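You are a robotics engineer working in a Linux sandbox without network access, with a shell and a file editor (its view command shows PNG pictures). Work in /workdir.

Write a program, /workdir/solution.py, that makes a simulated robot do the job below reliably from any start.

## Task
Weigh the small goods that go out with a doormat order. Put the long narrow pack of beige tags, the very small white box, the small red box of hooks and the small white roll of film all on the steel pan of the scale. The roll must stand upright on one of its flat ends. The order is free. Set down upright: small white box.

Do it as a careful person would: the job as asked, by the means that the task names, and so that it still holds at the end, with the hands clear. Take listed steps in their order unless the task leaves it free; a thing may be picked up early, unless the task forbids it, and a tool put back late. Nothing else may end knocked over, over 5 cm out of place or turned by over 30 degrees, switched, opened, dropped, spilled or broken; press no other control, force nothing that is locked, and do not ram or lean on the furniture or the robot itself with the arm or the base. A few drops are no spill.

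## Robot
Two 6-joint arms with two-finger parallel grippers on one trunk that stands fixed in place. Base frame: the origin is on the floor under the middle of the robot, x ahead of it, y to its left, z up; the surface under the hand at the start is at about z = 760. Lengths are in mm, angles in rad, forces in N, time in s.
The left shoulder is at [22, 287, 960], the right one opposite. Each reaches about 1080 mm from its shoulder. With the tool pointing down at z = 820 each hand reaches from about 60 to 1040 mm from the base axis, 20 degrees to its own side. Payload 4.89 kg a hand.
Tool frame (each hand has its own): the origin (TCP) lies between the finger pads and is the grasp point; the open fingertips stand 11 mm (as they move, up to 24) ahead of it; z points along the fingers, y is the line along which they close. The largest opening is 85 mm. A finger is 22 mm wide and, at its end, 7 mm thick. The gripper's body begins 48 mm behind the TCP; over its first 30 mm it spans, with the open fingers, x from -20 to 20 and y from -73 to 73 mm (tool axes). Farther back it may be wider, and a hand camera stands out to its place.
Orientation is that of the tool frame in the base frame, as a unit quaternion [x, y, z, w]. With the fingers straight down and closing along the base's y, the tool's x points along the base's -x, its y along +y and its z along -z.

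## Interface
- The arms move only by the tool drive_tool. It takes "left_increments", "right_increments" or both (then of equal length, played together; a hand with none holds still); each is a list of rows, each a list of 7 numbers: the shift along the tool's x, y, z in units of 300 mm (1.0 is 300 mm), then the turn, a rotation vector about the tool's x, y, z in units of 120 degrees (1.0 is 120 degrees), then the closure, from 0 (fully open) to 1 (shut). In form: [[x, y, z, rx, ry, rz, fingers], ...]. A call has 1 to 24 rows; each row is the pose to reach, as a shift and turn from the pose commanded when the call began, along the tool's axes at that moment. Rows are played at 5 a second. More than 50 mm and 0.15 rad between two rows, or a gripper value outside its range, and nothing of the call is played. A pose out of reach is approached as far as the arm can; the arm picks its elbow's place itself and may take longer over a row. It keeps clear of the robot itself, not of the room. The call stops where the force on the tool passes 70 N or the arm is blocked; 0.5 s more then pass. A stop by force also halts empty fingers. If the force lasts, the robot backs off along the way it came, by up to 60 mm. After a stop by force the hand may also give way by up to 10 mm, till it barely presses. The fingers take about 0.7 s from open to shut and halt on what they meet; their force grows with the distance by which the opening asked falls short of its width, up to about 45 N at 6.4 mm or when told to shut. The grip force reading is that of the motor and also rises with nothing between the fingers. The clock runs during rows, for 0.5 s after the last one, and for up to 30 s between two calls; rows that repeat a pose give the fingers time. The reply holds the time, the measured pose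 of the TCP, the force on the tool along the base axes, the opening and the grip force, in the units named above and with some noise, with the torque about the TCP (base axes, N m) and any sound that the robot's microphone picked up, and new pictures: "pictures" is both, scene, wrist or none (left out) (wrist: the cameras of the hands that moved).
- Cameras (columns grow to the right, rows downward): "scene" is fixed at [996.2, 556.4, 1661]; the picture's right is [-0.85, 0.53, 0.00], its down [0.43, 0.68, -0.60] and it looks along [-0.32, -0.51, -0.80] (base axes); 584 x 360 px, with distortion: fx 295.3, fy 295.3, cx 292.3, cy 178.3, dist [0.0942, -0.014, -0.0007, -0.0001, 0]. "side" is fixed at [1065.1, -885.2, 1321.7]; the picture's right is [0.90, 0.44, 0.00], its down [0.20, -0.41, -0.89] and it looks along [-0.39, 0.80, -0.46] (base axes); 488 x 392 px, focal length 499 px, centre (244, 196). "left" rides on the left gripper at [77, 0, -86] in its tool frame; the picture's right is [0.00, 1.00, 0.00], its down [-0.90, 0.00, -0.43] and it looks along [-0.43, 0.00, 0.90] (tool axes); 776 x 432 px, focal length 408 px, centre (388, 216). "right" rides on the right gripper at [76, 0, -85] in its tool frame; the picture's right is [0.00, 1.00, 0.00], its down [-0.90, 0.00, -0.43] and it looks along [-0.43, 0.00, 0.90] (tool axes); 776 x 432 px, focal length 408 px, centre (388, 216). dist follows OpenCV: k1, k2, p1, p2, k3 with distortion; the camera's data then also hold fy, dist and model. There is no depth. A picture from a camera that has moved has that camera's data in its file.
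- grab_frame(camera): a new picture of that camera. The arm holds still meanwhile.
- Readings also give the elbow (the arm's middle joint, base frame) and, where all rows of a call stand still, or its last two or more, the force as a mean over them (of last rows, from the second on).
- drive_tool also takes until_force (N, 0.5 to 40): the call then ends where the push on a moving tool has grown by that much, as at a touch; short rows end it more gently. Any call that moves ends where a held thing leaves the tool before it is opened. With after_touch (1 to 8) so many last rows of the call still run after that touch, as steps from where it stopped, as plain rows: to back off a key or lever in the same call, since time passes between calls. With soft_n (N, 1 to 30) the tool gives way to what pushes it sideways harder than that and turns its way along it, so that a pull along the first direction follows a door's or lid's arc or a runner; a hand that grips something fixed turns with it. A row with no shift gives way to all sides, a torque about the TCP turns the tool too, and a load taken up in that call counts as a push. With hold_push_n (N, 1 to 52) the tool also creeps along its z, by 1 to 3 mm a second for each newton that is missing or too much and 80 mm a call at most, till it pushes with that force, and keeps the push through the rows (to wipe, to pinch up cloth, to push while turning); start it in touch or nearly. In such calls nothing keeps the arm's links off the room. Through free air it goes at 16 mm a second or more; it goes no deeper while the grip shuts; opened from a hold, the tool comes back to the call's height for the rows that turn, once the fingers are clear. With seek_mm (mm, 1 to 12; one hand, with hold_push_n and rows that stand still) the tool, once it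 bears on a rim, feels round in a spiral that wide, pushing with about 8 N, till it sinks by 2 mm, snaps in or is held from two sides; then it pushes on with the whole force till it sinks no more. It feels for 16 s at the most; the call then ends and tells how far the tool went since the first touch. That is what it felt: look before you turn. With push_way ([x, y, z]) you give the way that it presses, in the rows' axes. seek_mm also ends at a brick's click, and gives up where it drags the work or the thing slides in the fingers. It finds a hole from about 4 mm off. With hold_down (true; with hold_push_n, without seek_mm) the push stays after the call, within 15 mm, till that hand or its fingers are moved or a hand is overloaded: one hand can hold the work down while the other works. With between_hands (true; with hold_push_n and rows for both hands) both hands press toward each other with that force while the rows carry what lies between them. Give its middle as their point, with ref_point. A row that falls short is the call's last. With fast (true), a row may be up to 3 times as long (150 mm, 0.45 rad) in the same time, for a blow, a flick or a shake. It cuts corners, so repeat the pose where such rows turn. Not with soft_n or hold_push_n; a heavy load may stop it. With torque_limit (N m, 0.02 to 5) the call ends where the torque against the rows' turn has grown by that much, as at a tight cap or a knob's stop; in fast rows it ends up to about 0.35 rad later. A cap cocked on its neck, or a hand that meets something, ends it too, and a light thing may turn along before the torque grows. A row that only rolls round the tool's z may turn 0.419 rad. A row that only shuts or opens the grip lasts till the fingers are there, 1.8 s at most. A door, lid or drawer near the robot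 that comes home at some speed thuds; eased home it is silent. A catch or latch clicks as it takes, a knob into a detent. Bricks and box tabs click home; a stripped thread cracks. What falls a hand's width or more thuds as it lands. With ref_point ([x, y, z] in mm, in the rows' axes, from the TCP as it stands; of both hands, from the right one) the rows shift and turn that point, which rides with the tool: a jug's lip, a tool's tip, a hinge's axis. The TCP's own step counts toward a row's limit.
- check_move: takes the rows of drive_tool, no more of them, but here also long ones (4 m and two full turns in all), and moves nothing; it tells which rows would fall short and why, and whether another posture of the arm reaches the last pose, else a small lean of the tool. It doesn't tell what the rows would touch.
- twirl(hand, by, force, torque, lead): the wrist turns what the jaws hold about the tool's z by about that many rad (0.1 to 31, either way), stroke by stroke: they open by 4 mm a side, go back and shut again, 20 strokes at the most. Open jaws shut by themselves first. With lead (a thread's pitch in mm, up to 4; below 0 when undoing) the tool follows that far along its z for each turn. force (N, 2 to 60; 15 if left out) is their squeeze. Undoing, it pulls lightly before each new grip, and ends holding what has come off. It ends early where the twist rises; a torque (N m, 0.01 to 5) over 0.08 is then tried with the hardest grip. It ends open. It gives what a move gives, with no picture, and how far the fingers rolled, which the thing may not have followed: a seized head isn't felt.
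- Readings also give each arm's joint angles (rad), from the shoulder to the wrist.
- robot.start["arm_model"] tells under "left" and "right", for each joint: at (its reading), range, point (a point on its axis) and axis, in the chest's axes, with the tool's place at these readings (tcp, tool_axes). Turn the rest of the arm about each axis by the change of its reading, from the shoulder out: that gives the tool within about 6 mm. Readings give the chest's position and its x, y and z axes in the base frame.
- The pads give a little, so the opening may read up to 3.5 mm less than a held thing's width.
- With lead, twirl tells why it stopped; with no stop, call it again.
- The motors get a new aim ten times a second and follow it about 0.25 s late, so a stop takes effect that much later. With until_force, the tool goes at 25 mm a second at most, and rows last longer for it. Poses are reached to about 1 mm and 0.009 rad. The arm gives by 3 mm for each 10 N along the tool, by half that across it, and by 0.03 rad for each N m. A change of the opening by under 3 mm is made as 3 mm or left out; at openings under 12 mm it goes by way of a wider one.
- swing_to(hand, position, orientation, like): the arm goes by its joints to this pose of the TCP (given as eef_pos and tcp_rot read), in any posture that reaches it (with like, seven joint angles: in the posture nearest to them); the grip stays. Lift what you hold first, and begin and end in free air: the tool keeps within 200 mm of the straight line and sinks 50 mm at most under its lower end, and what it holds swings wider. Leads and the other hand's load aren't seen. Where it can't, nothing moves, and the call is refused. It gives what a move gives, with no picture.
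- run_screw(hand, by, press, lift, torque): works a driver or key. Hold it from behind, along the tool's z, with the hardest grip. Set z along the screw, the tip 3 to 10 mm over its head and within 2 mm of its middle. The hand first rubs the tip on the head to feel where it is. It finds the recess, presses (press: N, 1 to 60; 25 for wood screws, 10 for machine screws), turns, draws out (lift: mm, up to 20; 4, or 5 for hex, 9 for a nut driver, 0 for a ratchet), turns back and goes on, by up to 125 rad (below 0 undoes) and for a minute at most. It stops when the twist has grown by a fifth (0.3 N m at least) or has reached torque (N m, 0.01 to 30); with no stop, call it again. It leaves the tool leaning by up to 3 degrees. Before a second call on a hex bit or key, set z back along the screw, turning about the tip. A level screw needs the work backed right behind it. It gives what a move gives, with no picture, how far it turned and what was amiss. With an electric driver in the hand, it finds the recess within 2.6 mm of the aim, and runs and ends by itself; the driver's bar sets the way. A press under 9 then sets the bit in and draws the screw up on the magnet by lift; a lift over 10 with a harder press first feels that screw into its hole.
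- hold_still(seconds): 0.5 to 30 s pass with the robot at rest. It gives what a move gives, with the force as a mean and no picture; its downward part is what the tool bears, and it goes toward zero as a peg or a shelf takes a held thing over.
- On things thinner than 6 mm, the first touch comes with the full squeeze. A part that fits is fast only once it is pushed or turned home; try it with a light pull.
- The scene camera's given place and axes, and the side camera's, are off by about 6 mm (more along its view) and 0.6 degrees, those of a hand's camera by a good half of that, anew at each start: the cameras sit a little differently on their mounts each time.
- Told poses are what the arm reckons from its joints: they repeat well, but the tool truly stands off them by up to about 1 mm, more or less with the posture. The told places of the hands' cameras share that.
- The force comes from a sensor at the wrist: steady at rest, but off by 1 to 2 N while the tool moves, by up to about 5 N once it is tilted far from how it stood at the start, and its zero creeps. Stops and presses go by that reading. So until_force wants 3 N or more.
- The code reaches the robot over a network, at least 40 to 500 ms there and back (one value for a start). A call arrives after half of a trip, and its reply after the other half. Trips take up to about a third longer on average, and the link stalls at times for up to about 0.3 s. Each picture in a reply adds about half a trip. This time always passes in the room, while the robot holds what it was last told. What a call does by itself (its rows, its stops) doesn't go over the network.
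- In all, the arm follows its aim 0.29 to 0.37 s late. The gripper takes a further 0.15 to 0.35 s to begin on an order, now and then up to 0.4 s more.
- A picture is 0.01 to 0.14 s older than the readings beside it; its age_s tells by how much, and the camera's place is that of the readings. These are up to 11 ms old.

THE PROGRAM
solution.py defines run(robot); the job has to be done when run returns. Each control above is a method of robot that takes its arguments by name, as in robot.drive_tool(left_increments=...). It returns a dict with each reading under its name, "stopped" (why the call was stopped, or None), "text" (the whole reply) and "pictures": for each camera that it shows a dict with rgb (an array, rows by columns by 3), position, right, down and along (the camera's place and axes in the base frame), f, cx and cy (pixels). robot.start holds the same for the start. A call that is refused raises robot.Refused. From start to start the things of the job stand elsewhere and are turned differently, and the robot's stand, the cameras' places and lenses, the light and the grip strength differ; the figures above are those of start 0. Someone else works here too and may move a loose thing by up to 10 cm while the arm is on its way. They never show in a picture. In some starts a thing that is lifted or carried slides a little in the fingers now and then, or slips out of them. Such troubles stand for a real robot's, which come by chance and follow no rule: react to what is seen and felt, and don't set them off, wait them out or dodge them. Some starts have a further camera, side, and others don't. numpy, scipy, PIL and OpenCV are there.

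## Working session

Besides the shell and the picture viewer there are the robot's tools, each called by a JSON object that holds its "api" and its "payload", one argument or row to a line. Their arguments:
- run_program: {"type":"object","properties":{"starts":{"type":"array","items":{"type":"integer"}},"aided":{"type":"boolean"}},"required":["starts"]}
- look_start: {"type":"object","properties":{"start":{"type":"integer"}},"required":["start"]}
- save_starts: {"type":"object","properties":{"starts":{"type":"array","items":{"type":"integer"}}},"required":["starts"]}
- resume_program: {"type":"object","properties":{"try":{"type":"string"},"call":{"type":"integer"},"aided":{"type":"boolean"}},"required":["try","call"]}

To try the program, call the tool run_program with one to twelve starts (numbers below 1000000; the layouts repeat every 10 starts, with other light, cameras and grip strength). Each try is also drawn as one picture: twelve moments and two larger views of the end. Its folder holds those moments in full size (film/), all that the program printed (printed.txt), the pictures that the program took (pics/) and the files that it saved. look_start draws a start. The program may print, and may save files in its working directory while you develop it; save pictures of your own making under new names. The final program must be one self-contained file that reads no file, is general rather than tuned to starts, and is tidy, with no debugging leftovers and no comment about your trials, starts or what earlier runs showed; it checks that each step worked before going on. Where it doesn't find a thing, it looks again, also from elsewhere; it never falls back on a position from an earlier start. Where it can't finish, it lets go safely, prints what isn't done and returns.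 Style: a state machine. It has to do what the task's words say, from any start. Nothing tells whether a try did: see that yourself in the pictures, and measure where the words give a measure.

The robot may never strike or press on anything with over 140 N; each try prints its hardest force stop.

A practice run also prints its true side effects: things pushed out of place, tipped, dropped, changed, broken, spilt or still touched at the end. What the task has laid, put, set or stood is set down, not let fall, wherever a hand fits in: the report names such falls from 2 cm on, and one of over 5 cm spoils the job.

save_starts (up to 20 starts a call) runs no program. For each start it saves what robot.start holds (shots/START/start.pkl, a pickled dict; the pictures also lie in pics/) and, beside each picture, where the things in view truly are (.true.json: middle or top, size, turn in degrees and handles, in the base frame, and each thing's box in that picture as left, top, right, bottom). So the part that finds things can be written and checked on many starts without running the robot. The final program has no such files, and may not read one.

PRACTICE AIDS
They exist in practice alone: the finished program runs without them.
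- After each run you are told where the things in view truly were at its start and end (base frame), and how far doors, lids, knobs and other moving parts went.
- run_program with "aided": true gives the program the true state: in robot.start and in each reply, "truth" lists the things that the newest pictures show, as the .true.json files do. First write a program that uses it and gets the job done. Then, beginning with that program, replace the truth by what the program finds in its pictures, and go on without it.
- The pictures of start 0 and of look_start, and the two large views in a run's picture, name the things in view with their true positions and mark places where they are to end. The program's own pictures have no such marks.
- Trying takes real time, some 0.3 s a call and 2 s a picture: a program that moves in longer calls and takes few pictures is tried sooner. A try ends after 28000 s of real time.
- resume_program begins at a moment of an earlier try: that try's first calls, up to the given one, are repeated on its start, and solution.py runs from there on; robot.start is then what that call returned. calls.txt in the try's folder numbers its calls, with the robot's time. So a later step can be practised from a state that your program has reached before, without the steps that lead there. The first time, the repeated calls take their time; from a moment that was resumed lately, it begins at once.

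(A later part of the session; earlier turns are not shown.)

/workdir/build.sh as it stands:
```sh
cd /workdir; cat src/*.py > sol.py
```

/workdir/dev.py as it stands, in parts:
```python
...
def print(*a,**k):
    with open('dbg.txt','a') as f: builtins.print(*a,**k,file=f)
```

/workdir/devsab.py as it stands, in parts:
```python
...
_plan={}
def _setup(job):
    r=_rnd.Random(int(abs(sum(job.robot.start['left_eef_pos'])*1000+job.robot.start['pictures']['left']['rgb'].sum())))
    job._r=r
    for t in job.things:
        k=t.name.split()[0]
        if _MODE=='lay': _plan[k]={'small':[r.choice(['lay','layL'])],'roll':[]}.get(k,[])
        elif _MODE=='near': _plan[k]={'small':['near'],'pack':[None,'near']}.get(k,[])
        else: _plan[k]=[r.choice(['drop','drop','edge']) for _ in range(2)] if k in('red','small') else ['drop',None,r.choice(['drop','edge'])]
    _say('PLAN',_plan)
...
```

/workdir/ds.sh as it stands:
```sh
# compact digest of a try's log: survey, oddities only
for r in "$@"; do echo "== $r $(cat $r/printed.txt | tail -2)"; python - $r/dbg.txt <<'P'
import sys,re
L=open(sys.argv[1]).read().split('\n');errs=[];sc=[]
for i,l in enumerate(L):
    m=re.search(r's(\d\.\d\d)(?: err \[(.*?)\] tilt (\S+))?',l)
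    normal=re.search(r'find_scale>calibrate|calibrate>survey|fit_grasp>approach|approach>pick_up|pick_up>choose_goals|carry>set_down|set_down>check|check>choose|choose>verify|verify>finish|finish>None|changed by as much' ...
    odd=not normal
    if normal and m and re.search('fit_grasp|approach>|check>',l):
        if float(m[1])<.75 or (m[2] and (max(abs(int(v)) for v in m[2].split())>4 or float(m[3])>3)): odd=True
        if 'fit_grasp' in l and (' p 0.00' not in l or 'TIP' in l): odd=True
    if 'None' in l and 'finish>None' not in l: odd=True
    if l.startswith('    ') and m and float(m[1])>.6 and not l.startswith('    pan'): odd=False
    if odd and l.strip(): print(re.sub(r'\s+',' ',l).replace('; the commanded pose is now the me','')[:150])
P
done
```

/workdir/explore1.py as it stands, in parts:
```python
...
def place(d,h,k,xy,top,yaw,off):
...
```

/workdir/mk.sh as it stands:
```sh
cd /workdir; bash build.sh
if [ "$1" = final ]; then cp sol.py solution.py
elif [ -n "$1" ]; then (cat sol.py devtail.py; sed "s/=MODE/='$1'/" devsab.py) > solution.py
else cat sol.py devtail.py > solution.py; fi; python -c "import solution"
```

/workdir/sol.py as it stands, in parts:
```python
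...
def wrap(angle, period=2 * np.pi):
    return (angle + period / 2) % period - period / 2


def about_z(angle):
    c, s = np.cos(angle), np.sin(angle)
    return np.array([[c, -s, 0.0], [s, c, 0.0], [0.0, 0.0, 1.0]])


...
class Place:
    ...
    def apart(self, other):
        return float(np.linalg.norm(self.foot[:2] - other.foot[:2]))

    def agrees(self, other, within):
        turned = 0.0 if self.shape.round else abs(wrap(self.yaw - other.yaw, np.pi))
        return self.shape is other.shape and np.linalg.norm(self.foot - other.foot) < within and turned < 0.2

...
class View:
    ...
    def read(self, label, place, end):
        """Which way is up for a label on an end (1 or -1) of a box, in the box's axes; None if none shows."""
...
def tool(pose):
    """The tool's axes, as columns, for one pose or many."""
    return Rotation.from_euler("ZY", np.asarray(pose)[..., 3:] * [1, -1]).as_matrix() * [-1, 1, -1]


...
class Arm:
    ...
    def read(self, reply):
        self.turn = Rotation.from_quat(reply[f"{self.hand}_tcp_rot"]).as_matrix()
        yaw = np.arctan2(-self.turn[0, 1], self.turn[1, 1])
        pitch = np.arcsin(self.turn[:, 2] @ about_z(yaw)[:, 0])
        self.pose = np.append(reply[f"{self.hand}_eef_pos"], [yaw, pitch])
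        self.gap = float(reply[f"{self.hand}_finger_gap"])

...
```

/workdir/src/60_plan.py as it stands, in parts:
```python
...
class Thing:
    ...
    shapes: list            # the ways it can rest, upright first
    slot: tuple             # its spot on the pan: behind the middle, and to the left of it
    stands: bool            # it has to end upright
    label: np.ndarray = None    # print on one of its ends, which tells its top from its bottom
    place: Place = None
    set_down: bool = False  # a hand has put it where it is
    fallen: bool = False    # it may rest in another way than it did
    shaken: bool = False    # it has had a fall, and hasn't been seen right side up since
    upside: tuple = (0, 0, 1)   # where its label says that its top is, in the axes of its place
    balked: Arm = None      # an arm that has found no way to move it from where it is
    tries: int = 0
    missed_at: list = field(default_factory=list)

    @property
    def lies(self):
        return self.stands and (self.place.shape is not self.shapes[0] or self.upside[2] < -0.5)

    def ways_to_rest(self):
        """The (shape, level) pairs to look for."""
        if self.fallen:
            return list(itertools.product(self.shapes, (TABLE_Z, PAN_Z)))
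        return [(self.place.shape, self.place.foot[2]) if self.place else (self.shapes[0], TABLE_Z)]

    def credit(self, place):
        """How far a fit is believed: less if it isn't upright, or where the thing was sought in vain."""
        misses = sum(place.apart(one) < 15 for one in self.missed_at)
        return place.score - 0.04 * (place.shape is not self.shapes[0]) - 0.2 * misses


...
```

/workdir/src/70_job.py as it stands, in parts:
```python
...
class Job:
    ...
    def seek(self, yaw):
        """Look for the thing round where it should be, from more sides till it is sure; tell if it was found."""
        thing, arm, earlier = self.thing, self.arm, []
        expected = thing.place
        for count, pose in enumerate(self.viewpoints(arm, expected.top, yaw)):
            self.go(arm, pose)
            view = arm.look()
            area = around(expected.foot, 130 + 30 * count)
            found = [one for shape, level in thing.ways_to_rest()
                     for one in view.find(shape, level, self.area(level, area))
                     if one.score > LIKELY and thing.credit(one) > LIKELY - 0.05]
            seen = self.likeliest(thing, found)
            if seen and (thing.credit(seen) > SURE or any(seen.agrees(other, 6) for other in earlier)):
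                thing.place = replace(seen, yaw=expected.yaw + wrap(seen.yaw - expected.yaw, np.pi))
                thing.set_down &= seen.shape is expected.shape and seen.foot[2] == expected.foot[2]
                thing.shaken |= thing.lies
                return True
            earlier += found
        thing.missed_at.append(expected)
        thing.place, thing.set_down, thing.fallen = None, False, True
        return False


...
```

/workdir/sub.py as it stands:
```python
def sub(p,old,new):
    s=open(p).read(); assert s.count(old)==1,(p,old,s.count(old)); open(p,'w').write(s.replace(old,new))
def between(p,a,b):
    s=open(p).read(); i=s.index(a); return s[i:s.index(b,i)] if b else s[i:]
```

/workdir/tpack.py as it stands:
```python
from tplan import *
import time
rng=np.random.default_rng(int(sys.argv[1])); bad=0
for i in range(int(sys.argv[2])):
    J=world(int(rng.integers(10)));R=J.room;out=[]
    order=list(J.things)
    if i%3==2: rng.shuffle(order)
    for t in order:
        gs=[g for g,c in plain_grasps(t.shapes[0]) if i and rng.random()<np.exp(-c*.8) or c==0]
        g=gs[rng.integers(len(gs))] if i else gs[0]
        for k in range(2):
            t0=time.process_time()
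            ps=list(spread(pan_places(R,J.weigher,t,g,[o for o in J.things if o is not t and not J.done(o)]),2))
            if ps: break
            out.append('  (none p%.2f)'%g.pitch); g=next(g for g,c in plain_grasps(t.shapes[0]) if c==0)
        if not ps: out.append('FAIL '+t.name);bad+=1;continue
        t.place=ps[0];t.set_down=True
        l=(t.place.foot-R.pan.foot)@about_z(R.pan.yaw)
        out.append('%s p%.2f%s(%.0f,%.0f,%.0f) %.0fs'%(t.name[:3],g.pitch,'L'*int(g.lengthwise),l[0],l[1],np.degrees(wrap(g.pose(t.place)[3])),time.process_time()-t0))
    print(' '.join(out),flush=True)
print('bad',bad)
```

View /workdir/runs/021_start52/film.png

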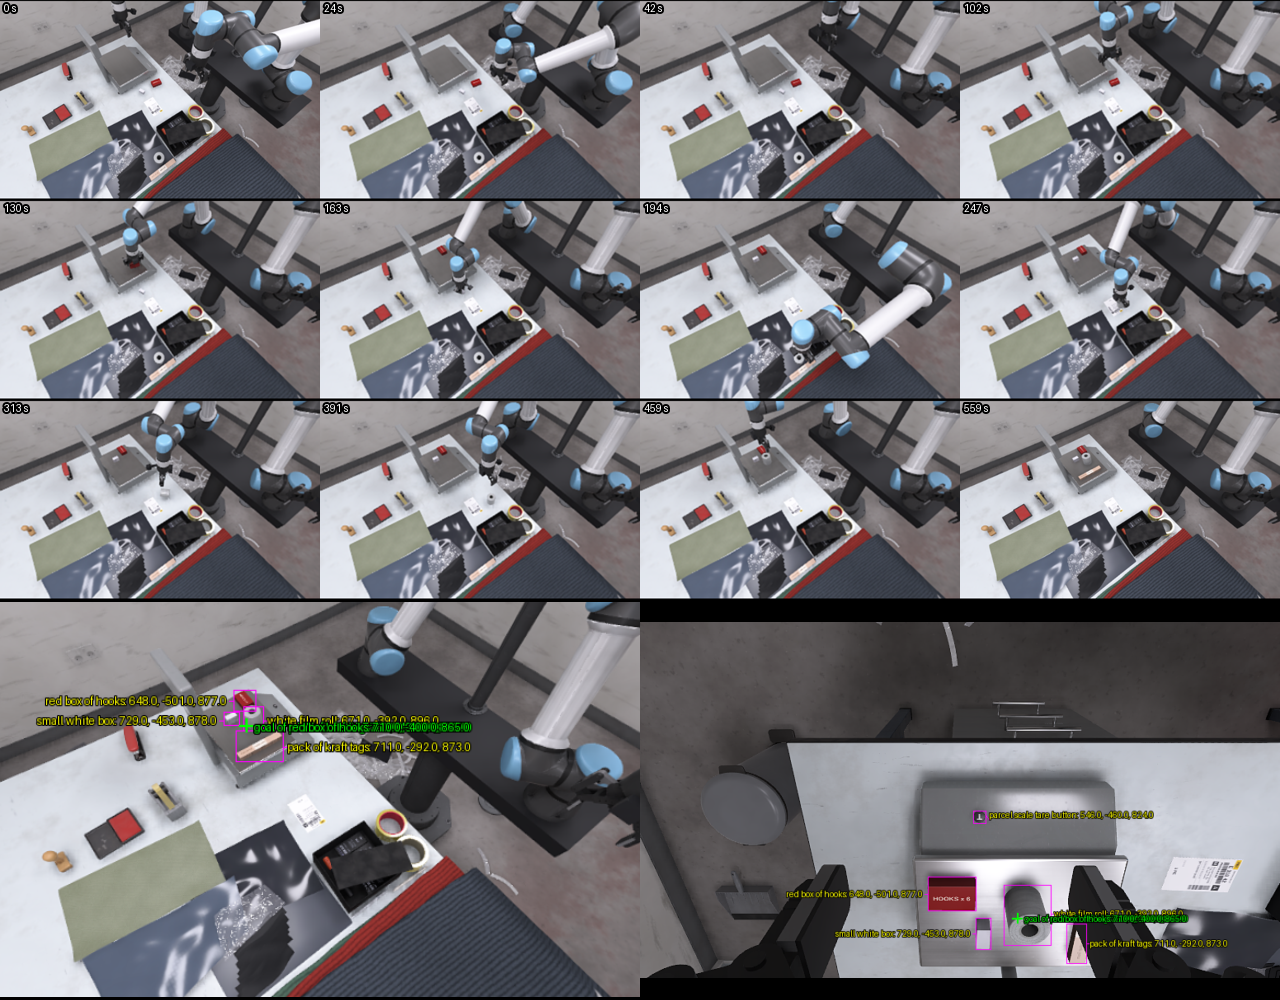

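```bash
cd /workdir; python - <<'E'
from sub import *
P='src/60_plan.py'
sub(P,'''        """How far a fit is believed: less if it isn't upright, or where the thing was sought in vain."""
        misses = sum(place.apart(one) < 15 for one in self.missed_at)
        return place.score - 0.04 * (place.shape is not self.shapes[0]) - 0.2 * misses
''','''        """How far a fit is believed: more where the thing was put, less if tipped or where it was sought in vain."""
        as_put = self.set_down and place.agrees(self.place, 8)
        misses = sum(place.apart(one) < 15 for one in self.missed_at)
        return place.score + 0.08 * as_put - 0.04 * (place.shape is not self.shapes[0]) - 0.2 * misses
''')
sub(P,'''    upside: tuple = (0, 0, 1)   # where its label says that its top is, in the axes of its place
''','''    upside: tuple = (0, 0, 1)   # where its top is thought to be, in the axes of its place
''')
J='src/70_job.py'
sub(J,'''                thing.place = replace(seen, yaw=expected.yaw + wrap(seen.yaw - expected.yaw, np.pi))
                thing.set_down &= seen.shape is expected.shape and seen.foot[2] == expected.foot[2]
                thing.shaken |= thing.lies
                return True
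''','''                thing.seen_at(seen)
                return True
''')
sub(P,'''    def ways_to_rest(self):
''','''    def seen_at(self, place):
        """Take over a new fit. A roll that has toppled has its top toward where it went."""
        before = self.place
        self.place = replace(place, yaw=before.yaw + wrap(place.yaw - before.yaw, np.pi))
        self.set_down &= place.shape is before.shape and place.foot[2] == before.foot[2]
        self.shaken |= self.lies
        if before.shape.round and self.lies:
            self.upside = (np.sign((place.foot - before.foot) @ about_z(self.place.yaw)[:, 0]), 0, 0)

    def ways_to_rest(self):
''')
s=open('devsab.py').read()
s=s.replace("        elif _MODE=='near'","        elif _MODE=='roll': _plan[k]={'roll':[None,'edge']}.get(k,[])\n        elif _MODE=='near'")
open('devsab.py','w').write(s)
E
grep -n "set_down" src/*.py | cut -c1-170; bash mk.sh roll
```

```text
src/60_plan.py:14:    set_down: bool = False  # a hand has put it where it is
src/60_plan.py:30:        self.set_down &= place.shape is before.shape and place.foot[2] == before.foot[2]
src/60_plan.py:43:        as_put = self.set_down and place.agrees(self.place, 8)
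src/60_plan.py:157:    tipping = tipping_grasps(thing) if thing.lies and thing.set_down else []
src/70_job.py:130:        thing.set_down, thing.fallen = False, True
src/70_job.py:198:                thing.set_down = thing.fallen = False
src/70_job.py:202:        thing.set_down, thing.fallen = False, True
src/70_job.py:228:            other.set_down = np.linalg.norm(other.place.foot - self.room.by_pan(*other.slot, PAN_Z)) < 25
src/70_job.py:240:                return self.set_down
src/70_job.py:243:    def set_down(self):
src/70_job.py:251:        self.thing.place, self.thing.set_down, self.thing.balked = self.goal, True, None
src/70_job.py:267:        thing.set_down, thing.fallen, thing.shaken, thing.upside = False, True, True, UP
src/70_job.py:318:        return bool(thing.set_down and thing.place and not thing.lies and self.room.on_pan(thing.place, 3))
src/70_job.py:383:        thing.place, thing.set_down, thing.fallen = None, False, True
```

```bash
cd /workdir; sed -i -E 's/(thing|other|self\.thing)\.set_down/\1.placed/g' src/70_job.py src/60_plan.py tplan.py tpack.py; sed -i -E 's/self\.set_down/self.placed/; s/    set_down: bool = False  # a hand/    placed: bool = False    # a hand/' src/60_plan.py; sed -i 's/t\.set_down/t.placed/g' tplan.py tpack.py; grep -n "set_down\|placed" src/*.py | cut -c1-150; bash mk.sh roll
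```

```text
src/60_plan.py:14:    placed: bool = False    # a hand has put it where it is
src/60_plan.py:30:        self.placed &= place.shape is before.shape and place.foot[2] == before.foot[2]
src/60_plan.py:43:        as_put = self.placed and place.agrees(self.place, 8)
src/60_plan.py:157:    tipping = tipping_grasps(thing) if thing.lies and thing.placed else []
src/70_job.py:130:        thing.placed, thing.fallen = False, True
src/70_job.py:198:                thing.placed = thing.fallen = False
src/70_job.py:202:        thing.placed, thing.fallen = False, True
src/70_job.py:228:            other.placed = np.linalg.norm(other.place.foot - self.room.by_pan(*other.slot, PAN_Z)) < 25
src/70_job.py:240:                return self.set_down
src/70_job.py:243:    def set_down(self):
src/70_job.py:251:        self.thing.place, self.thing.placed, self.thing.balked = self.goal, True, None
src/70_job.py:267:        thing.placed, thing.fallen, thing.shaken, thing.upside = False, True, True, UP
src/70_job.py:318:        return bool(thing.placed and thing.place and not thing.lies and self.room.on_pan(thing.place, 3))
src/70_job.py:383:        thing.place, thing.placed, thing.fallen = None, False, True
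```

{"api": "run_program", "payload": {
  "starts": [60,63,66,69],
  "aided": true
}}

```text
start 60: the program ran to its end; ended at 545 s after 190 calls; force stops 0; side effects: none; picture: runs/022_start60/film.png
truly, at the start (base frame, mm): white film roll middle [878.0, 315.0, 792.0], turned -90.0 degrees; parcel scale pan top [710.0, -350.0, 865.0], turned -90.0 degrees; pack of kraft tags middle [892.0, 367.0, 769.0], turned -93.0 degrees; small white box middle [755.0, 38.0, 773.0], turned 24.0 degrees; red box of hooks middle [507.0, -125.0, 772.0], turned -105.0 degrees; parcel scale middle [690.0, -350.0, 970.0], turned -90.0 degrees; black divider board middle [672.0, 297.0, 835.0], turned -112.0 degrees; mat grip pack middle [661.0, 246.0, 776.0], turned -93.0 degrees; black grip box middle [697.0, 267.0, 797.0], turned -93.0 degrees; mat grip pack middle [671.0, 290.0, 776.0], turned -93.0 degrees; mat grip pack middle [663.0, 201.0, 776.0], turned -93.0 degrees; mat grip pack middle [669.0, 245.0, 768.0], turned -93.0 degrees; amber parcel tape middle [518.0, 229.0, 782.0], turned -90.0 degrees; mat grip pack middle [667.0, 290.0, 768.0], turned -93.0 degrees; mat grip pack middle [670.0, 334.0, 776.0], turned -93.0 degrees; mat grip pack middle [659.0, 201.0, 768.0], turned -93.0 degrees
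truly, at the end (base frame, mm): white film roll middle [671.0, -343.0, 896.0], turned -88.0 degrees; parcel scale pan top [710.0, -350.0, 865.0], turned -90.0 degrees; pack of kraft tags middle [711.0, -242.0, 873.0], turned -89.0 degrees; small white box middle [730.0, -402.0, 878.0], turned 90.0 degrees; red box of hooks middle [662.0, -463.0, 877.0], turned -179.0 degrees; parcel scale tare button middle [546.0, -410.0, 824.0], slid to -0.0 (shut 0.0, open 2.0); yellow parcel tape middle [536.0, 334.0, 784.0], turned -90.0 degrees
truly, parts that move: parcel scale tare button slides from 0 (shut) to 2 (open) mm: -0 at the start, -0 to -0 on the way, -0 at the end; top drawer unit drawer slides from 0 (shut) to 455 (open) mm: 0 at the start, 0 to 0 on the way, 0 at the end; stapler arm turns from 0 (shut) to 9 (open) degrees: -0 at the start, -0 to -0 on the way, -0 at the end
All four things are on the pan.

start 63: the program ran to its end; ended at 387 s after 148 calls; force stops 0; side effects: none; picture: runs/022_start63/film.png
truly, at the start (base frame, mm): white film roll middle [828.0, 315.0, 792.0], turned -90.0 degrees; parcel scale pan top [660.0, -350.0, 865.0], turned -90.0 degrees; pack of kraft tags middle [842.0, 367.0, 769.0], turned -93.0 degrees; small white box middle [475.0, 55.0, 773.0], turned -89.0 degrees; red box of hooks middle [509.0, -119.0, 772.0], turned 90.0 degrees; parcel scale middle [640.0, -350.0, 970.0], turned -90.0 degrees; parcel scale tare button middle [496.0, -410.0, 824.0], slid to -0.0 (shut 0.0, open 2.0); black divider board middle [622.0, 297.0, 835.0], turned -112.0 degrees; mat grip pack middle [613.0, 201.0, 776.0], turned -93.0 degrees; mat grip pack middle [611.0, 246.0, 776.0], turned -93.0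 degrees; mat grip pack middle [609.0, 201.0, 768.0], turned -93.0 degrees; amber parcel tape middle [468.0, 229.0, 782.0], turned -90.0 degrees; black grip box middle [647.0, 267.0, 797.0], turned -93.0 degrees; mat grip pack middle [619.0, 245.0, 768.0], turned -93.0 degrees; mat grip pack middle [621.0, 290.0, 776.0], turned -93.0 degrees; mat grip pack middle [617.0, 290.0, 768.0], turned -93.0 degrees
truly, at the end (base frame, mm): white film roll middle [622.0, -339.0, 896.0], turned -165.0 degrees; parcel scale pan top [660.0, -350.0, 865.0], turned -90.0 degrees; pack of kraft tags middle [662.0, -239.0, 873.0], turned -90.0 degrees; small white box middle [683.0, -400.0, 878.0], turned -90.0 degrees; red box of hooks middle [613.0, -460.0, 877.0], turned -180.0 degrees; parcel scale tare button middle [496.0, -410.0, 824.0], slid to -0.0 (shut 0.0, open 2.0); yellow parcel tape middle [486.0, 334.0, 784.0], turned -90.0 degrees
truly, parts that move: parcel scale tare button slides from 0 (shut) to 2 (open) mm: -0 at the start, -0 to -0 on the way, -0 at the end; stapler arm turns from 0 (shut) to 9 (open) degrees: -0 at the start, -0 to -0 on the way, -0 at the end
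All four things are on the pan.

start 66: the program ran to its end; ended at 388 s after 153 calls; force stops 0; side effects: none; picture: runs/022_start66/film.png
truly, at the start (base frame, mm): white film roll middle [778.0, 315.0, 792.0], turned -90.0 degrees; parcel scale pan top [610.0, -350.0, 865.0], turned -90.0 degrees; pack of kraft tags middle [792.0, 367.0, 769.0], turned -93.0 degrees; small white box middle [637.0, -58.0, 773.0], turned -49.0 degrees; red box of hooks middle [469.0, -109.0, 772.0], turned -29.0 degrees; parcel scale middle [590.0, -350.0, 970.0], turned -90.0 degrees; black divider board middle [572.0, 297.0, 835.0], turned -112.0 degrees; mat grip pack middle [563.0, 201.0, 776.0], turned -93.0 degrees; mat grip pack middle [561.0, 246.0, 776.0], turned -93.0 degrees; mat grip pack middle [559.0, 201.0, 768.0], turned -93.0 degrees; black grip box middle [597.0, 267.0, 797.0], turned -93.0 degrees; mat grip pack middle [569.0, 245.0, 768.0], turned -93.0 degrees; amber parcel tape middle [418.0, 229.0, 782.0], turned -90.0 degrees; mat grip pack middle [571.0, 290.0, 776.0], turned -93.0 degrees; mat grip pack middle [567.0, 290.0, 768.0], turned -93.0 degrees; orange crayon marker middle [659.0, 256.0, 774.0], turned 177.0 degrees
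truly, at the end (base frame, mm): white film roll middle [572.0, -341.0, 896.0], turned -76.0 degrees; parcel scale pan top [610.0, -350.0, 865.0], turned -90.0 degrees; pack of kraft tags middle [610.0, -240.0, 873.0], turned -89.0 degrees; small white box middle [632.0, -400.0, 878.0], turned -89.0 degrees; red box of hooks middle [563.0, -462.0, 877.0], turned 1.0 degrees; parcel scale tare button middle [446.0, -410.0, 824.0], slid to -0.0 (shut 0.0, open 2.0); parcel scale middle [590.0, -350.0, 970.0], turned -90.0 degrees; yellow parcel tape middle [436.0, 334.0, 784.0], turned -90.0 degrees; black divider board middle [572.0, 297.0, 835.0], turned -112.0 degrees; white ballpoint pen middle [483.0, 391.0, 766.0], turned -93.0 degrees
truly, parts that move: parcel scale tare button slides from 0 (shut) to 2 (open) mm: -0 at the start, -0 to -0 on the way, -0 at the end; stapler arm turns from 0 (shut) to 9 (open) degrees: -0 at the start, -0 to -0 on the way, -0 at the end
All four things are on the pan.

start 69: the program ran to its end; ended at 564 s after 186 calls; force stops 0; side effects: none; picture: runs/022_start69/film.png
truly, at the start (base frame, mm): white film roll middle [878.0, 215.0, 792.0], turned -90.0 degrees; parcel scale pan top [710.0, -450.0, 865.0], turned -90.0 degrees; pack of kraft tags middle [892.0, 268.0, 769.0], turned -92.0 degrees; small white box middle [662.0, -248.0, 773.0], turned 35.0 degrees; red box of hooks middle [598.0, -147.0, 772.0], turned 157.0 degrees; parcel scale middle [690.0, -450.0, 970.0], turned -90.0 degrees; parcel scale tare button middle [546.0, -510.0, 824.0], slid to -0.0 (shut 0.0, open 2.0); black divider board middle [672.0, 197.0, 835.0], turned -111.0 degrees; amber parcel tape middle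 [518.0, 129.0, 782.0], turned -90.0 degrees; yellow parcel tape middle [536.0, 234.0, 784.0], turned -90.0 degrees; mat grip pack middle [661.0, 146.0, 776.0], turned -93.0 degrees; mat grip pack middle [663.0, 101.0, 776.0], turned -93.0 degrees; mat grip pack middle [671.0, 190.0, 776.0], turned -93.0 degrees; black grip box middle [697.0, 167.0, 797.0], turned -93.0 degrees; mat grip pack middle [669.0, 145.0, 768.0], turned -93.0 degrees; mat grip pack middle [669.0, 235.0, 776.0], turned -93.0 degrees
truly, at the end (base frame, mm): white film roll middle [671.0, -445.0, 896.0], turned 128.0 degrees; parcel scale pan top [710.0, -450.0, 865.0], turned -90.0 degrees; pack of kraft tags middle [712.0, -345.0, 873.0], turned -91.0 degrees; small white box middle [730.0, -506.0, 878.0], turned 90.0 degrees; red box of hooks middle [660.0, -564.0, 877.0], turned 179.0 degrees; parcel scale tare button middle [546.0, -510.0, 824.0], slid to -0.0 (shut 0.0, open 2.0)
truly, parts that move: parcel scale tare button slides from 0 (shut) to 2 (open) mm: -0 at the start, -0 to -0 on the way, -0 at the end; stapler arm turns from 0 (shut) to 9 (open) degrees: -0 at the start, -0 to -0 on the way, -0 at the end
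All four things are on the pan.
```

```bash
cd /workdir; cat > dg.sh <<'E'
bash ds.sh "$@" | grep -v -E "lost_hold>check|RAISED Slipped|survey>choose|array\(|101x101|PLAN" | sed 's/stopped in row [0-9]* //; s/the held thing left the tool.*\[ *\([0-9]*\.\) /SLIP [\1 /' | cut -c1-140
E
bash dg.sh runs/022_start*
```

```text
== runs/022_start60 All four things are on the pan.
 stop#51 (right hand): SLIP [742. -52. 827.] 0.0 [-0.1, 0.3, 0.1]
 174.0 #58 p18 look_closer>read_label (2s) 
 188.9 #63 p20 read_label>fit_grasp (2s) upside [0. 0. 1.]
 312.9 #106 p27 approach>choose (0s) roll 58x58x62 [599 6 760] y0 s0.89 err [ 28 -62 0] tilt 0
SAB edge roll [ 634.8 -206.7 952.1 0. 0. ] beside pan -11
 stop#131 (right hand): SLIP [651. -288. 951.] 6.7 [-0.3, 0.9, 0.1]
== runs/022_start63 All four things are on the pan.
SAB edge roll [ 580.7 -178.1 951.7 -0. 0. ] beside pan 14
== runs/022_start66 All four things are on the pan.
 stop#69 (left hand): SLIP [764. 274. 859.] 41.5 [-0.2, 0.3, 0.6]
 stop#83 (left hand): SLIP [721. 136. 858.] 0.0 [-0.2, 0.6, 0.1]
 228.8 #91 p24 fit_grasp>approach (0s) roll 58x58x62 [726 184 760] y0 s0.90 err [-3 2 -1] tilt 1 | right yaw -15 p 0.25 w 58 sh 0 op 82
 338.0 #132 p31 approach>choose (1s) pack 165x26x16 [452 26 760] y0 s0.96 err [ 20 -58 0] tilt 0
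 339.7 #134 p32 fit_grasp>approach (0s) pack 165x26x16 [427 83 760] y1 s0.97 err [-5 -1 0] tilt 0 | right yaw 1 p 0.00 w 26 sh 0 op 50
== runs/022_start69 All four things are on the pan.
 roll of film 58x58x62 [879 213 760] y0 s0.47
 140.8 #44 p15 fit_grasp>approach (0s) small 40x21x26 [ 663 -248 760] y-55 s0.82 err [1 0 0] tilt 0 | right yaw -55 p 0.25 w 21 sh -6 op 45
SAB edge roll [ 643.4 -281. 950.4 -0. -0. ] beside pan 16
 285.4 #94 p23 check>choose (3s) roll 62x58x58 [ 647 -220 760] y-89 s0.79 err [2 2 0] tilt 90
 293.8 #96 p24 fit_grasp>approach (0s) roll 62x58x58 [ 645 -222 760] y89 s0.76 err [0 0 0] tilt 90 | right yaw 89 p 0.00 w 58 sh 0 op 82
 307.7 #101 p25 approach>pick_up (1s) roll 62x58x58 [ 645 -223 760] y89 s0.76 err [ 0 -1 0] tilt 90
 346.5 #113 p26 check>choose (2s) roll 62x58x58 [568 -53 760] y-46 s0.90 err [ 0 -2 0] tilt 90
 350.8 #115 p27 fit_grasp>approach (0s) roll 62x58x58 [568 -52 760] y-46 s0.87 err [ 0 -1 0] tilt 90 | right yaw -46 p -0.96 w 58 sh 0 op 82
 360.4 #119 p28 approach>pick_up (2s) roll 62x58x58 [569 -53 760] y-45 s0.87 err [ 1 -2 0] tilt 90
 371.3 #122 p28 pick_up>tip_up (0s) gap 57.5
 376.0 #123 p28 tip_up>carry (0s) 
```

```bash
cd /workdir; bash mk.sh final; cmp sol.py solution.py && wc -l solution.py; grep -n -i -E "open\(|pickle|truth|debug|trial|start [0-9]|runs/|print\(" solution.py; awk 'length>120' solution.py | wc -l; python - <<'E'
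import ast,re
src=open('/workdir/solution.py').read();t=ast.parse(src)
names=[n.name for n in ast.walk(t) if isinstance(n,(ast.FunctionDef,ast.ClassDef))]+[x.id for n in t.body if isinstance(n,ast.Assign) for x in n.targets if isinstance(x,ast.Name)]
print([n for n in set(names) if len(re.findall(r'\b'+n+r'\b',src))<2])
E
md5sum solution.py
```

```text
1395 solution.py
1318:                print(f"The {arm.hand} hand couldn't be taken clear.")
1320:        print("Not done: " + ", ".join(left) + "." if left else "All four things are on the pan.")
0
[]
26c82a2994394aae00f435509ffde0e7  solution.py
```

{"api": "run_program", "payload": {
  "starts": [100,101,102,103,104,105,106,107,108,109]
}}

```text
start 100: the program ran to its end; ended at 362 s after 133 calls; force stops 0; side effects: none; picture: runs/023_start100/film.png
truly, at the start (base frame, mm): white film roll middle [878.0, 315.0, 792.0], turned -90.0 degrees; parcel scale pan top [710.0, -350.0, 865.0], turned -90.0 degrees; pack of kraft tags middle [892.0, 367.0, 769.0], turned -93.0 degrees; small white box middle [755.0, 38.0, 773.0], turned 24.0 degrees; red box of hooks middle [507.0, -125.0, 772.0], turned -105.0 degrees; black divider board middle [672.0, 297.0, 835.0], turned -112.0 degrees; amber parcel tape middle [518.0, 229.0, 782.0], turned -90.0 degrees; yellow parcel tape middle [536.0, 334.0, 784.0], turned -90.0 degrees; mat grip pack middle [661.0, 246.0, 776.0], turned -93.0 degrees; mat grip pack middle [663.0, 201.0, 776.0], turned -93.0 degrees; mat grip pack middle [671.0, 290.0, 776.0], turned -93.0 degrees; black grip box middle [697.0, 267.0, 797.0], turned -93.0 degrees; mat grip pack middle [669.0, 245.0, 768.0], turned -93.0 degrees; mat grip pack middle [667.0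, 290.0, 768.0], turned -93.0 degrees; mat grip pack middle [670.0, 334.0, 776.0], turned -93.0 degrees; white ballpoint pen middle [583.0, 391.0, 766.0], turned -93.0 degrees
truly, at the end (base frame, mm): white film roll middle [667.0, -344.0, 896.0], turned -82.0 degrees; parcel scale pan top [710.0, -350.0, 865.0], turned -90.0 degrees; pack of kraft tags middle [706.0, -243.0, 873.0], turned -88.0 degrees; small white box middle [729.0, -403.0, 878.0], turned 91.0 degrees; red box of hooks middle [663.0, -463.0, 877.0], turned -179.0 degrees; parcel scale tare button middle [546.0, -410.0, 824.0], slid to -0.0 (shut 0.0, open 2.0)
truly, parts that move: parcel scale tare button slides from 0 (shut) to 2 (open) mm: -0 at the start, -0 to -0 on the way, -0 at the end; top drawer unit drawer slides from 0 (shut) to 455 (open) mm: 0 at the start, 0 to 0 on the way, 0 at the end; stapler arm turns from 0 (shut) to 9 (open) degrees: -0 at the start, -0 to -0 on the way, -0 at the end
All four things are on the pan.

start 101: the program ran to its end; ended at 348 s after 135 calls; force stops 0; side effects: none; picture: runs/023_start101/film.png
truly, at the start (base frame, mm): white film roll middle [892.0, 198.0, 792.0], turned -176.0 degrees; parcel scale pan top [710.0, -450.0, 865.0], turned -90.0 degrees; pack of kraft tags middle [892.0, 267.0, 769.0], turned -93.0 degrees; small white box middle [756.0, -28.0, 773.0], turned -27.0 degrees; red box of hooks middle [589.0, -213.0, 772.0], turned 135.0 degrees; parcel scale middle [690.0, -450.0, 970.0], turned -90.0 degrees; black divider board middle [672.0, 197.0, 835.0], turned -112.0 degrees; parcel scale tare button middle [546.0, -510.0, 824.0], slid to -0.0 (shut 0.0, open 2.0); amber parcel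 tape middle [518.0, 129.0, 782.0], turned -90.0 degrees; yellow parcel tape middle [536.0, 234.0, 784.0], turned -90.0 degrees; mat grip pack middle [661.0, 146.0, 776.0], turned -93.0 degrees; mat grip pack middle [663.0, 101.0, 776.0], turned -93.0 degrees; mat grip pack middle [671.0, 190.0, 776.0], turned -93.0 degrees; black grip box middle [697.0, 167.0, 797.0], turned -93.0 degrees; mat grip pack middle [669.0, 145.0, 768.0], turned -93.0 degrees; mat grip pack middle [670.0, 234.0, 776.0], turned -93.0 degrees
truly, at the end (base frame, mm): white film roll middle [670.0, -439.0, 896.0], turned -178.0 degrees; parcel scale pan top [710.0, -450.0, 865.0], turned -90.0 degrees; pack of kraft tags middle [711.0, -339.0, 873.0], turned -91.0 degrees; small white box middle [729.0, -499.0, 878.0], turned -90.0 degrees; red box of hooks middle [659.0, -559.0, 877.0], turned 180.0 degrees; parcel scale tare button middle [546.0, -510.0, 824.0], slid to -0.0 (shut 0.0, open 2.0)
truly, parts that move: parcel scale tare button slides from 0 (shut) to 2 (open) mm: -0 at the start, -0 to -0 on the way, -0 at the end; stapler arm turns from 0 (shut) to 9 (open) degrees: -0 at the start, -0 to -0 on the way, -0 at the end
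All four things are on the pan.

start 102: the program ran to its end; ended at 350 s after 133 calls; force stops 0; side effects: none; picture: runs/023_start102/film.png
truly, at the start (base frame, mm): white film roll middle [878.0, 265.0, 792.0], turned -90.0 degrees; parcel scale pan top [710.0, -400.0, 865.0], turned -90.0 degrees; pack of kraft tags middle [892.0, 318.0, 769.0], turned -92.0 degrees; small white box middle [703.0, -176.0, 773.0], turned 20.0 degrees; red box of hooks middle [577.0, -175.0, 772.0], turned 168.0 degrees; parcel scale middle [690.0, -400.0, 970.0], turned -90.0 degrees; parcel scale tare button middle [546.0, -460.0, 824.0], slid to -0.0 (shut 0.0, open 2.0); black divider board middle [672.0, 247.0, 835.0], turned -111.0 degrees; amber parcel tape middle [518.0, 179.0, 782.0], turned -90.0 degrees; yellow parcel tape middle [536.0, 284.0, 784.0], turned -90.0 degrees; mat grip pack middle [663.0, 151.0, 776.0], turned -93.0 degrees; mat grip pack middle [661.0, 196.0, 776.0], turned -93.0 degrees; mat grip pack middle [669.0, 195.0, 768.0], turned -93.0 degrees; mat grip pack middle [671.0, 240.0, 776.0], turned -93.0 degrees; black grip box middle [697.0, 217.0, 797.0], turned -93.0 degrees; mat grip pack middle [667.0, 240.0, 768.0], turned -93.0 degrees
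truly, at the end (base frame, mm): white film roll middle [672.0, -388.0, 896.0], turned -89.0 degrees; parcel scale pan top [710.0, -400.0, 865.0], turned -90.0 degrees; pack of kraft tags middle [711.0, -287.0, 873.0], turned -89.0 degrees; small white box middle [733.0, -447.0, 878.0], turned 91.0 degrees; red box of hooks middle [651.0, -498.0, 877.0], turned 90.0 degrees; parcel scale tare button middle [546.0, -460.0, 824.0], slid to -0.0 (shut 0.0, open 2.0)
truly, parts that move: parcel scale tare button slides from 0 (shut) to 2 (open) mm: -0 at the start, -0 to -0 on the way, -0 at the end; stapler arm turns from 0 (shut) to 9 (open) degrees: -0 at the start, -0 to -0 on the way, -0 at the end
All four things are on the pan.

start 103: the program ran to its end; ended at 396 s after 143 calls; force stops 0; side effects: none; picture: runs/023_start103/film.png
truly, at the start (base frame, mm): white film roll middle [828.0, 315.0, 792.0], turned -90.0 degrees; parcel scale pan top [660.0, -350.0, 865.0], turned -90.0 degrees; pack of kraft tags middle [842.0, 367.0, 769.0], turned -93.0 degrees; small white box middle [475.0, 55.0, 773.0], turned -89.0 degrees; red box of hooks middle [509.0, -119.0, 772.0], turned 90.0 degrees; parcel scale middle [640.0, -350.0, 970.0], turned -90.0 degrees; black divider board middle [622.0, 297.0, 835.0], turned -112.0 degrees; parcel scale tare button middle [496.0, -410.0, 824.0], slid to -0.0 (shut 0.0, open 2.0); mat grip pack middle [611.0, 246.0, 776.0], turned -93.0 degrees; mat grip pack middle [613.0, 201.0, 776.0], turned -93.0 degrees; amber parcel tape middle [468.0, 229.0, 782.0], turned -90.0 degrees; black grip box middle [647.0, 267.0, 797.0], turned -93.0 degrees; mat grip pack middle [621.0, 290.0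, 776.0], turned -93.0 degrees; mat grip pack middle [609.0, 201.0, 768.0], turned -93.0 degrees; mat grip pack middle [619.0, 245.0, 768.0], turned -93.0 degrees; yellow parcel tape middle [486.0, 334.0, 784.0], turned -90.0 degrees
truly, at the end (base frame, mm): white film roll middle [619.0, -340.0, 896.0], turned -94.0 degrees; parcel scale pan top [660.0, -350.0, 865.0], turned -90.0 degrees; pack of kraft tags middle [659.0, -240.0, 873.0], turned -90.0 degrees; small white box middle [678.0, -400.0, 878.0], turned -90.0 degrees; red box of hooks middle [607.0, -460.0, 877.0], turned -180.0 degrees; parcel scale tare button middle [496.0, -410.0, 824.0], slid to -0.0 (shut 0.0, open 2.0); yellow parcel tape middle [486.0, 334.0, 784.0], turned -90.0 degrees
truly, parts that move: parcel scale tare button slides from 0 (shut) to 2 (open) mm: -0 at the start, -0 to -0 on the way, -0 at the end; top drawer unit drawer slides from 0 (shut) to 455 (open) mm: 0 at the start, 0 to 0 on the way, 0 at the end; stapler arm turns from 0 (shut) to 9 (open) degrees: -0 at the start, -0 to -0 on the way, -0 at the end
All four things are on the pan.

start 104: the program ran to its end; ended at 383 s after 133 calls; force stops 0; side effects: none; picture: runs/023_start104/film.png
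truly, at the start (base frame, mm): white film roll middle [878.0, 265.0, 792.0], turned -90.0 degrees; parcel scale pan top [710.0, -400.0, 865.0], turned -90.0 degrees; pack of kraft tags middle [892.0, 317.0, 769.0], turned -93.0 degrees; small white box middle [697.0, -123.0, 773.0], turned 55.0 degrees; red box of hooks middle [482.0, -153.0, 772.0], turned -29.0 degrees; parcel scale middle [690.0, -400.0, 970.0], turned -90.0 degrees; parcel scale tare button middle [546.0, -460.0, 824.0], slid to -0.0 (shut 0.0, open 2.0); black divider board middle [672.0, 247.0, 835.0], turned -112.0 degrees; amber parcel tape middle [518.0, 179.0, 782.0], turned -90.0 degrees; mat grip pack middle [663.0, 151.0, 776.0], turned -93.0 degrees; mat grip pack middle [661.0, 196.0, 776.0], turned -93.0 degrees; yellow parcel tape middle [536.0, 284.0, 784.0], turned -90.0 degrees; mat grip pack middle [669.0, 195.0, 768.0], turned -93.0 degrees; black grip box middle [697.0, 217.0, 797.0], turned -93.0 degrees; mat grip pack middle [671.0, 240.0, 776.0], turned -93.0 degrees; mat grip pack middle [667.0, 240.0, 768.0], turned -93.0 degrees
truly, at the end (base frame, mm): white film roll middle [674.0, -389.0, 896.0], turned -89.0 degrees; parcel scale pan top [710.0, -400.0, 865.0], turned -90.0 degrees; pack of kraft tags middle [713.0, -288.0, 873.0], turned -89.0 degrees; small white box middle [735.0, -448.0, 878.0], turned 90.0 degrees; red box of hooks middle [666.0, -509.0, 877.0], turned 1.0 degrees; parcel scale tare button middle [546.0, -460.0, 824.0], slid to -0.0 (shut 0.0, open 2.0)
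truly, parts that move: parcel scale tare button slides from 0 (shut) to 2 (open) mm: -0 at the start, -0 to -0 on the way, -0 at the end; top drawer unit drawer slides from 0 (shut) to 455 (open) mm: 0 at the start, 0 to 0 on the way, 0 at the end; stapler arm turns from 0 (shut) to 9 (open) degrees: -0 at the start, -0 to -0 on the way, -0 at the end
All four things are on the pan.

start 105: the program ran to its end; ended at 369 s after 145 calls; force stops 0; side effects: none; picture: runs/023_start105/film.png
truly, at the start (base frame, mm): white film roll middle [836.0, 254.0, 792.0], turned -98.0 degrees; parcel scale pan top [660.0, -400.0, 865.0], turned -90.0 degrees; pack of kraft tags middle [842.0, 317.0, 769.0], turned -93.0 degrees; small white box middle [594.0, -54.0, 773.0], turned 123.0 degrees; red box of hooks middle [445.0, -111.0, 772.0], turned 127.0 degrees; parcel scale tare button middle [496.0, -460.0, 824.0], slid to -0.0 (shut 0.0, open 2.0); parcel scale middle [640.0, -400.0, 970.0], turned -90.0 degrees; amber parcel tape middle [468.0, 179.0, 782.0], turned -90.0 degrees; black divider board middle [622.0, 247.0, 835.0], turned -112.0 degrees; mat grip pack middle [613.0, 151.0, 776.0], turned -93.0 degrees; mat grip pack middle [611.0, 196.0, 776.0], turned -93.0 degrees; yellow parcel tape middle [486.0, 284.0, 784.0], turned -90.0 degrees; mat grip pack middle [619.0, 195.0, 768.0], turned -93.0 degrees; black grip box middle [647.0, 217.0, 797.0], turned -93.0 degrees; mat grip pack middle [621.0, 240.0, 776.0], turned -93.0 degrees; shipping label middle [655.0, -35.0, 761.0], its own corners [[614.0, -98.0, 761.0], [690.0, -102.0, 761.0], [696.0, 28.0, 761.0], [620.0, 32.0, 761.0]], 100% lying open
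truly, at the end (base frame, mm): white film roll middle [620.0, -392.0, 896.0], turned -100.0 degrees; parcel scale pan top [660.0, -400.0, 865.0], turned -90.0 degrees; pack of kraft tags middle [659.0, -292.0, 873.0], turned -90.0 degrees; small white box middle [678.0, -452.0, 878.0], turned 90.0 degrees; red box of hooks middle [612.0, -512.0, 877.0], turned -180.0 degrees; parcel scale tare button middle [496.0, -460.0, 824.0], slid to -0.0 (shut 0.0, open 2.0); parcel scale middle [640.0, -400.0, 970.0], turned -90.0 degrees
truly, parts that move: parcel scale tare button slides from 0 (shut) to 2 (open) mm: -0 at the start, -0 to -0 on the way, -0 at the end; stapler arm turns from 0 (shut) to 9 (open) degrees: -0 at the start, -0 to -0 on the way, -0 at the end
All four things are on the pan.

start 106: the program ran to its end; ended at 389 s after 148 calls; force stops 0; side effects: none; picture: runs/023_start106/film.png
truly, at the start (base frame, mm): white film roll middle [778.0, 315.0, 792.0], turned -90.0 degrees; parcel scale pan top [610.0, -350.0, 865.0], turned -90.0 degrees; pack of kraft tags middle [792.0, 367.0, 769.0], turned -93.0 degrees; small white box middle [637.0, -58.0, 773.0], turned -49.0 degrees; red box of hooks middle [469.0, -109.0, 772.0], turned -29.0 degrees; black divider board middle [572.0, 297.0, 835.0], turned -112.0 degrees; mat grip pack middle [563.0, 201.0, 776.0], turned -93.0 degrees; parcel scale middle [590.0, -350.0, 970.0], turned -90.0 degrees; mat grip pack middle [561.0, 246.0, 776.0], turned -93.0 degrees; mat grip pack middle [559.0, 201.0, 768.0], turned -93.0 degrees; black grip box middle [597.0, 267.0, 797.0], turned -93.0 degrees; mat grip pack middle [569.0, 245.0, 768.0], turned -93.0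 degrees; amber parcel tape middle [418.0, 229.0, 782.0], turned -90.0 degrees; mat grip pack middle [571.0, 290.0, 776.0], turned -93.0 degrees; mat grip pack middle [567.0, 290.0, 768.0], turned -93.0 degrees; orange crayon marker middle [659.0, 256.0, 774.0], turned 177.0 degrees
truly, at the end (base frame, mm): white film roll middle [573.0, -340.0, 896.0], turned 12.0 degrees; parcel scale pan top [610.0, -350.0, 865.0], turned -90.0 degrees; pack of kraft tags middle [611.0, -241.0, 873.0], turned -90.0 degrees; small white box middle [630.0, -401.0, 878.0], turned -90.0 degrees; red box of hooks middle [560.0, -461.0, 877.0], turned 0.0 degrees; parcel scale tare button middle [446.0, -410.0, 824.0], slid to -0.0 (shut 0.0, open 2.0); parcel scale middle [590.0, -350.0, 970.0], turned -90.0 degrees; yellow parcel tape middle [436.0, 334.0, 784.0], turned -90.0 degrees; black divider board middle [572.0, 297.0, 835.0], turned -112.0 degrees; white ballpoint pen middle [483.0, 391.0, 766.0], turned -93.0 degrees
truly, parts that move: parcel scale tare button slides from 0 (shut) to 2 (open) mm: -0 at the start, -0 to -0 on the way, -0 at the end; stapler arm turns from 0 (shut) to 9 (open) degrees: -0 at the start, -0 to -0 on the way, -0 at the end
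All four things are on the pan.

start 107: the program ran to its end; ended at 354 s after 132 calls; force stops 0; side effects: none; picture: runs/023_start107/film.png
truly, at the start (base frame, mm): white film roll middle [828.0, 265.0, 792.0], turned -90.0 degrees; parcel scale pan top [660.0, -400.0, 865.0], turned -90.0 degrees; pack of kraft tags middle [842.0, 317.0, 769.0], turned -93.0 degrees; small white box middle [540.0, -25.0, 773.0], turned -43.0 degrees; red box of hooks middle [718.0, -151.0, 772.0], turned 62.0 degrees; black divider board middle [622.0, 247.0, 835.0], turned -112.0 degrees; parcel scale middle [640.0, -400.0, 970.0], turned -90.0 degrees; black grip box middle [647.0, 217.0, 797.0], turned -93.0 degrees; mat grip pack middle [621.0, 240.0, 776.0], turned -93.0 degrees; mat grip pack middle [611.0, 196.0, 776.0], turned -93.0 degrees; orange crayon marker middle [709.0, 206.0, 774.0], turned 177.0 degrees; mat grip pack middle [620.0, 284.0, 776.0], turned -93.0 degrees; mat grip pack middle [613.0, 151.0, 776.0], turned -93.0 degrees; mat grip pack middle [619.0, 195.0, 768.0], turned -93.0 degrees; mat grip pack middle [609.0, 151.0, 768.0], turned -93.0 degrees; white ballpoint pen middle [683.0, 322.0, 766.0], turned -91.0 degrees
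truly, at the end (base frame, mm): white film roll middle [619.0, -394.0, 896.0], turned -90.0 degrees; parcel scale pan top [660.0, -400.0, 865.0], turned -90.0 degrees; pack of kraft tags middle [659.0, -293.0, 873.0], turned -90.0 degrees; small white box middle [678.0, -453.0, 878.0], turned -90.0 degrees; red box of hooks middle [607.0, -514.0, 877.0], turned -179.0 degrees; parcel scale tare button middle [496.0, -460.0, 824.0], slid to -0.0 (shut 0.0, open 2.0); parcel scale middle [640.0, -400.0, 970.0], turned -90.0 degrees
truly, parts that move: parcel scale tare button slides from 0 (shut) to 2 (open) mm: -0 at the start, -0 to -0 on the way, -0 at the end; stapler arm turns from 0 (shut) to 9 (open) degrees: -0 at the start, -0 to -0 on the way, -0 at the end
All four things are on the pan.

start 108: the program ran to its end; ended at 393 s after 133 calls; force stops 0; side effects: none; picture: runs/023_start108/film.png
truly, at the start (base frame, mm): white film roll middle [828.0, 215.0, 792.0], turned -90.0 degrees; parcel scale pan top [660.0, -450.0, 865.0], turned -90.0 degrees; pack of kraft tags middle [842.0, 268.0, 769.0], turned -92.0 degrees; small white box middle [445.0, 42.0, 773.0], turned 70.0 degrees; red box of hooks middle [496.0, -145.0, 772.0], turned 174.0 degrees; black divider board middle [622.0, 197.0, 835.0], turned -111.0 degrees; parcel scale middle [640.0, -450.0, 970.0], turned -90.0 degrees; parcel scale tare button middle [496.0, -510.0, 824.0], slid to -0.0 (shut 0.0, open 2.0); amber parcel tape middle [468.0, 129.0, 782.0], turned -90.0 degrees; yellow parcel tape middle [486.0, 234.0, 784.0], turned -90.0 degrees; mat grip pack middle [611.0, 146.0, 776.0], turned -93.0 degrees; black grip box middle [647.0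, 167.0, 797.0], turned -93.0 degrees; mat grip pack middle [613.0, 101.0, 776.0], turned -93.0 degrees; mat grip pack middle [621.0, 190.0, 776.0], turned -93.0 degrees; mat grip pack middle [619.0, 145.0, 768.0], turned -93.0 degrees; mat grip pack middle [619.0, 235.0, 776.0], turned -93.0 degrees
truly, at the end (base frame, mm): white film roll middle [619.0, -438.0, 896.0], turned -91.0 degrees; parcel scale pan top [660.0, -450.0, 865.0], turned -90.0 degrees; pack of kraft tags middle [662.0, -338.0, 873.0], turned -91.0 degrees; small white box middle [676.0, -499.0, 878.0], turned -2.0 degrees; red box of hooks middle [608.0, -558.0, 877.0], turned 179.0 degrees; parcel scale tare button middle [496.0, -510.0, 824.0], slid to -0.0 (shut 0.0, open 2.0); parcel scale middle [640.0, -450.0, 970.0], turned -90.0 degrees
truly, parts that move: parcel scale tare button slides from 0 (shut) to 2 (open) mm: -0 at the start, -0 to -0 on the way, -0 at the end; stapler arm turns from 0 (shut) to 9 (open) degrees: -0 at the start, -0 to -0 on the way, -0 at the end
All four things are on the pan.

start 109: the program ran to its end; ended at 409 s after 148 calls; force stops 0; side effects: none; picture: runs/023_start109/film.png
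truly, at the start (base frame, mm): white film roll middle [878.0, 215.0, 792.0], turned -90.0 degrees; parcel scale pan top [710.0, -450.0, 865.0], turned -90.0 degrees; pack of kraft tags middle [892.0, 268.0, 769.0], turned -92.0 degrees; small white box middle [662.0, -248.0, 773.0], turned 35.0 degrees; red box of hooks middle [598.0, -147.0, 772.0], turned 157.0 degrees; black divider board middle [672.0, 197.0, 835.0], turned -111.0 degrees; amber parcel tape middle [518.0, 129.0, 782.0], turned -90.0 degrees; yellow parcel tape middle [536.0, 234.0, 784.0], turned -90.0 degrees; parcel scale tare button middle [546.0, -510.0, 824.0], slid to -0.0 (shut 0.0, open 2.0); mat grip pack middle [661.0, 146.0, 776.0], turned -93.0 degrees; mat grip pack middle [663.0, 101.0, 776.0], turned -93.0 degrees; parcel scale middle [690.0, -450.0, 970.0], turned -90.0 degrees; mat grip pack middle [671.0, 190.0, 776.0], turned -93.0 degrees; mat grip pack middle [669.0, 145.0, 768.0], turned -93.0 degrees; black grip box middle [697.0, 167.0, 797.0], turned -93.0 degrees; mat grip pack middle [667.0, 190.0, 768.0], turned -93.0 degrees
truly, at the end (base frame, mm): white film roll middle [670.0, -443.0, 896.0], turned -97.0 degrees; parcel scale pan top [710.0, -450.0, 865.0], turned -90.0 degrees; pack of kraft tags middle [711.0, -343.0, 873.0], turned -91.0 degrees; small white box middle [732.0, -503.0, 878.0], turned 90.0 degrees; red box of hooks middle [661.0, -563.0, 877.0], turned 180.0 degrees; parcel scale tare button middle [546.0, -510.0, 824.0], slid to -0.0 (shut 0.0, open 2.0)
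truly, parts that move: parcel scale tare button slides from 0 (shut) to 2 (open) mm: -0 at the start, -0 to -0 on the way, -0 at the end; stapler arm turns from 0 (shut) to 9 (open) degrees: -0 at the start, -0 to -0 on the way, -0 at the end
All four things are on the pan.
```

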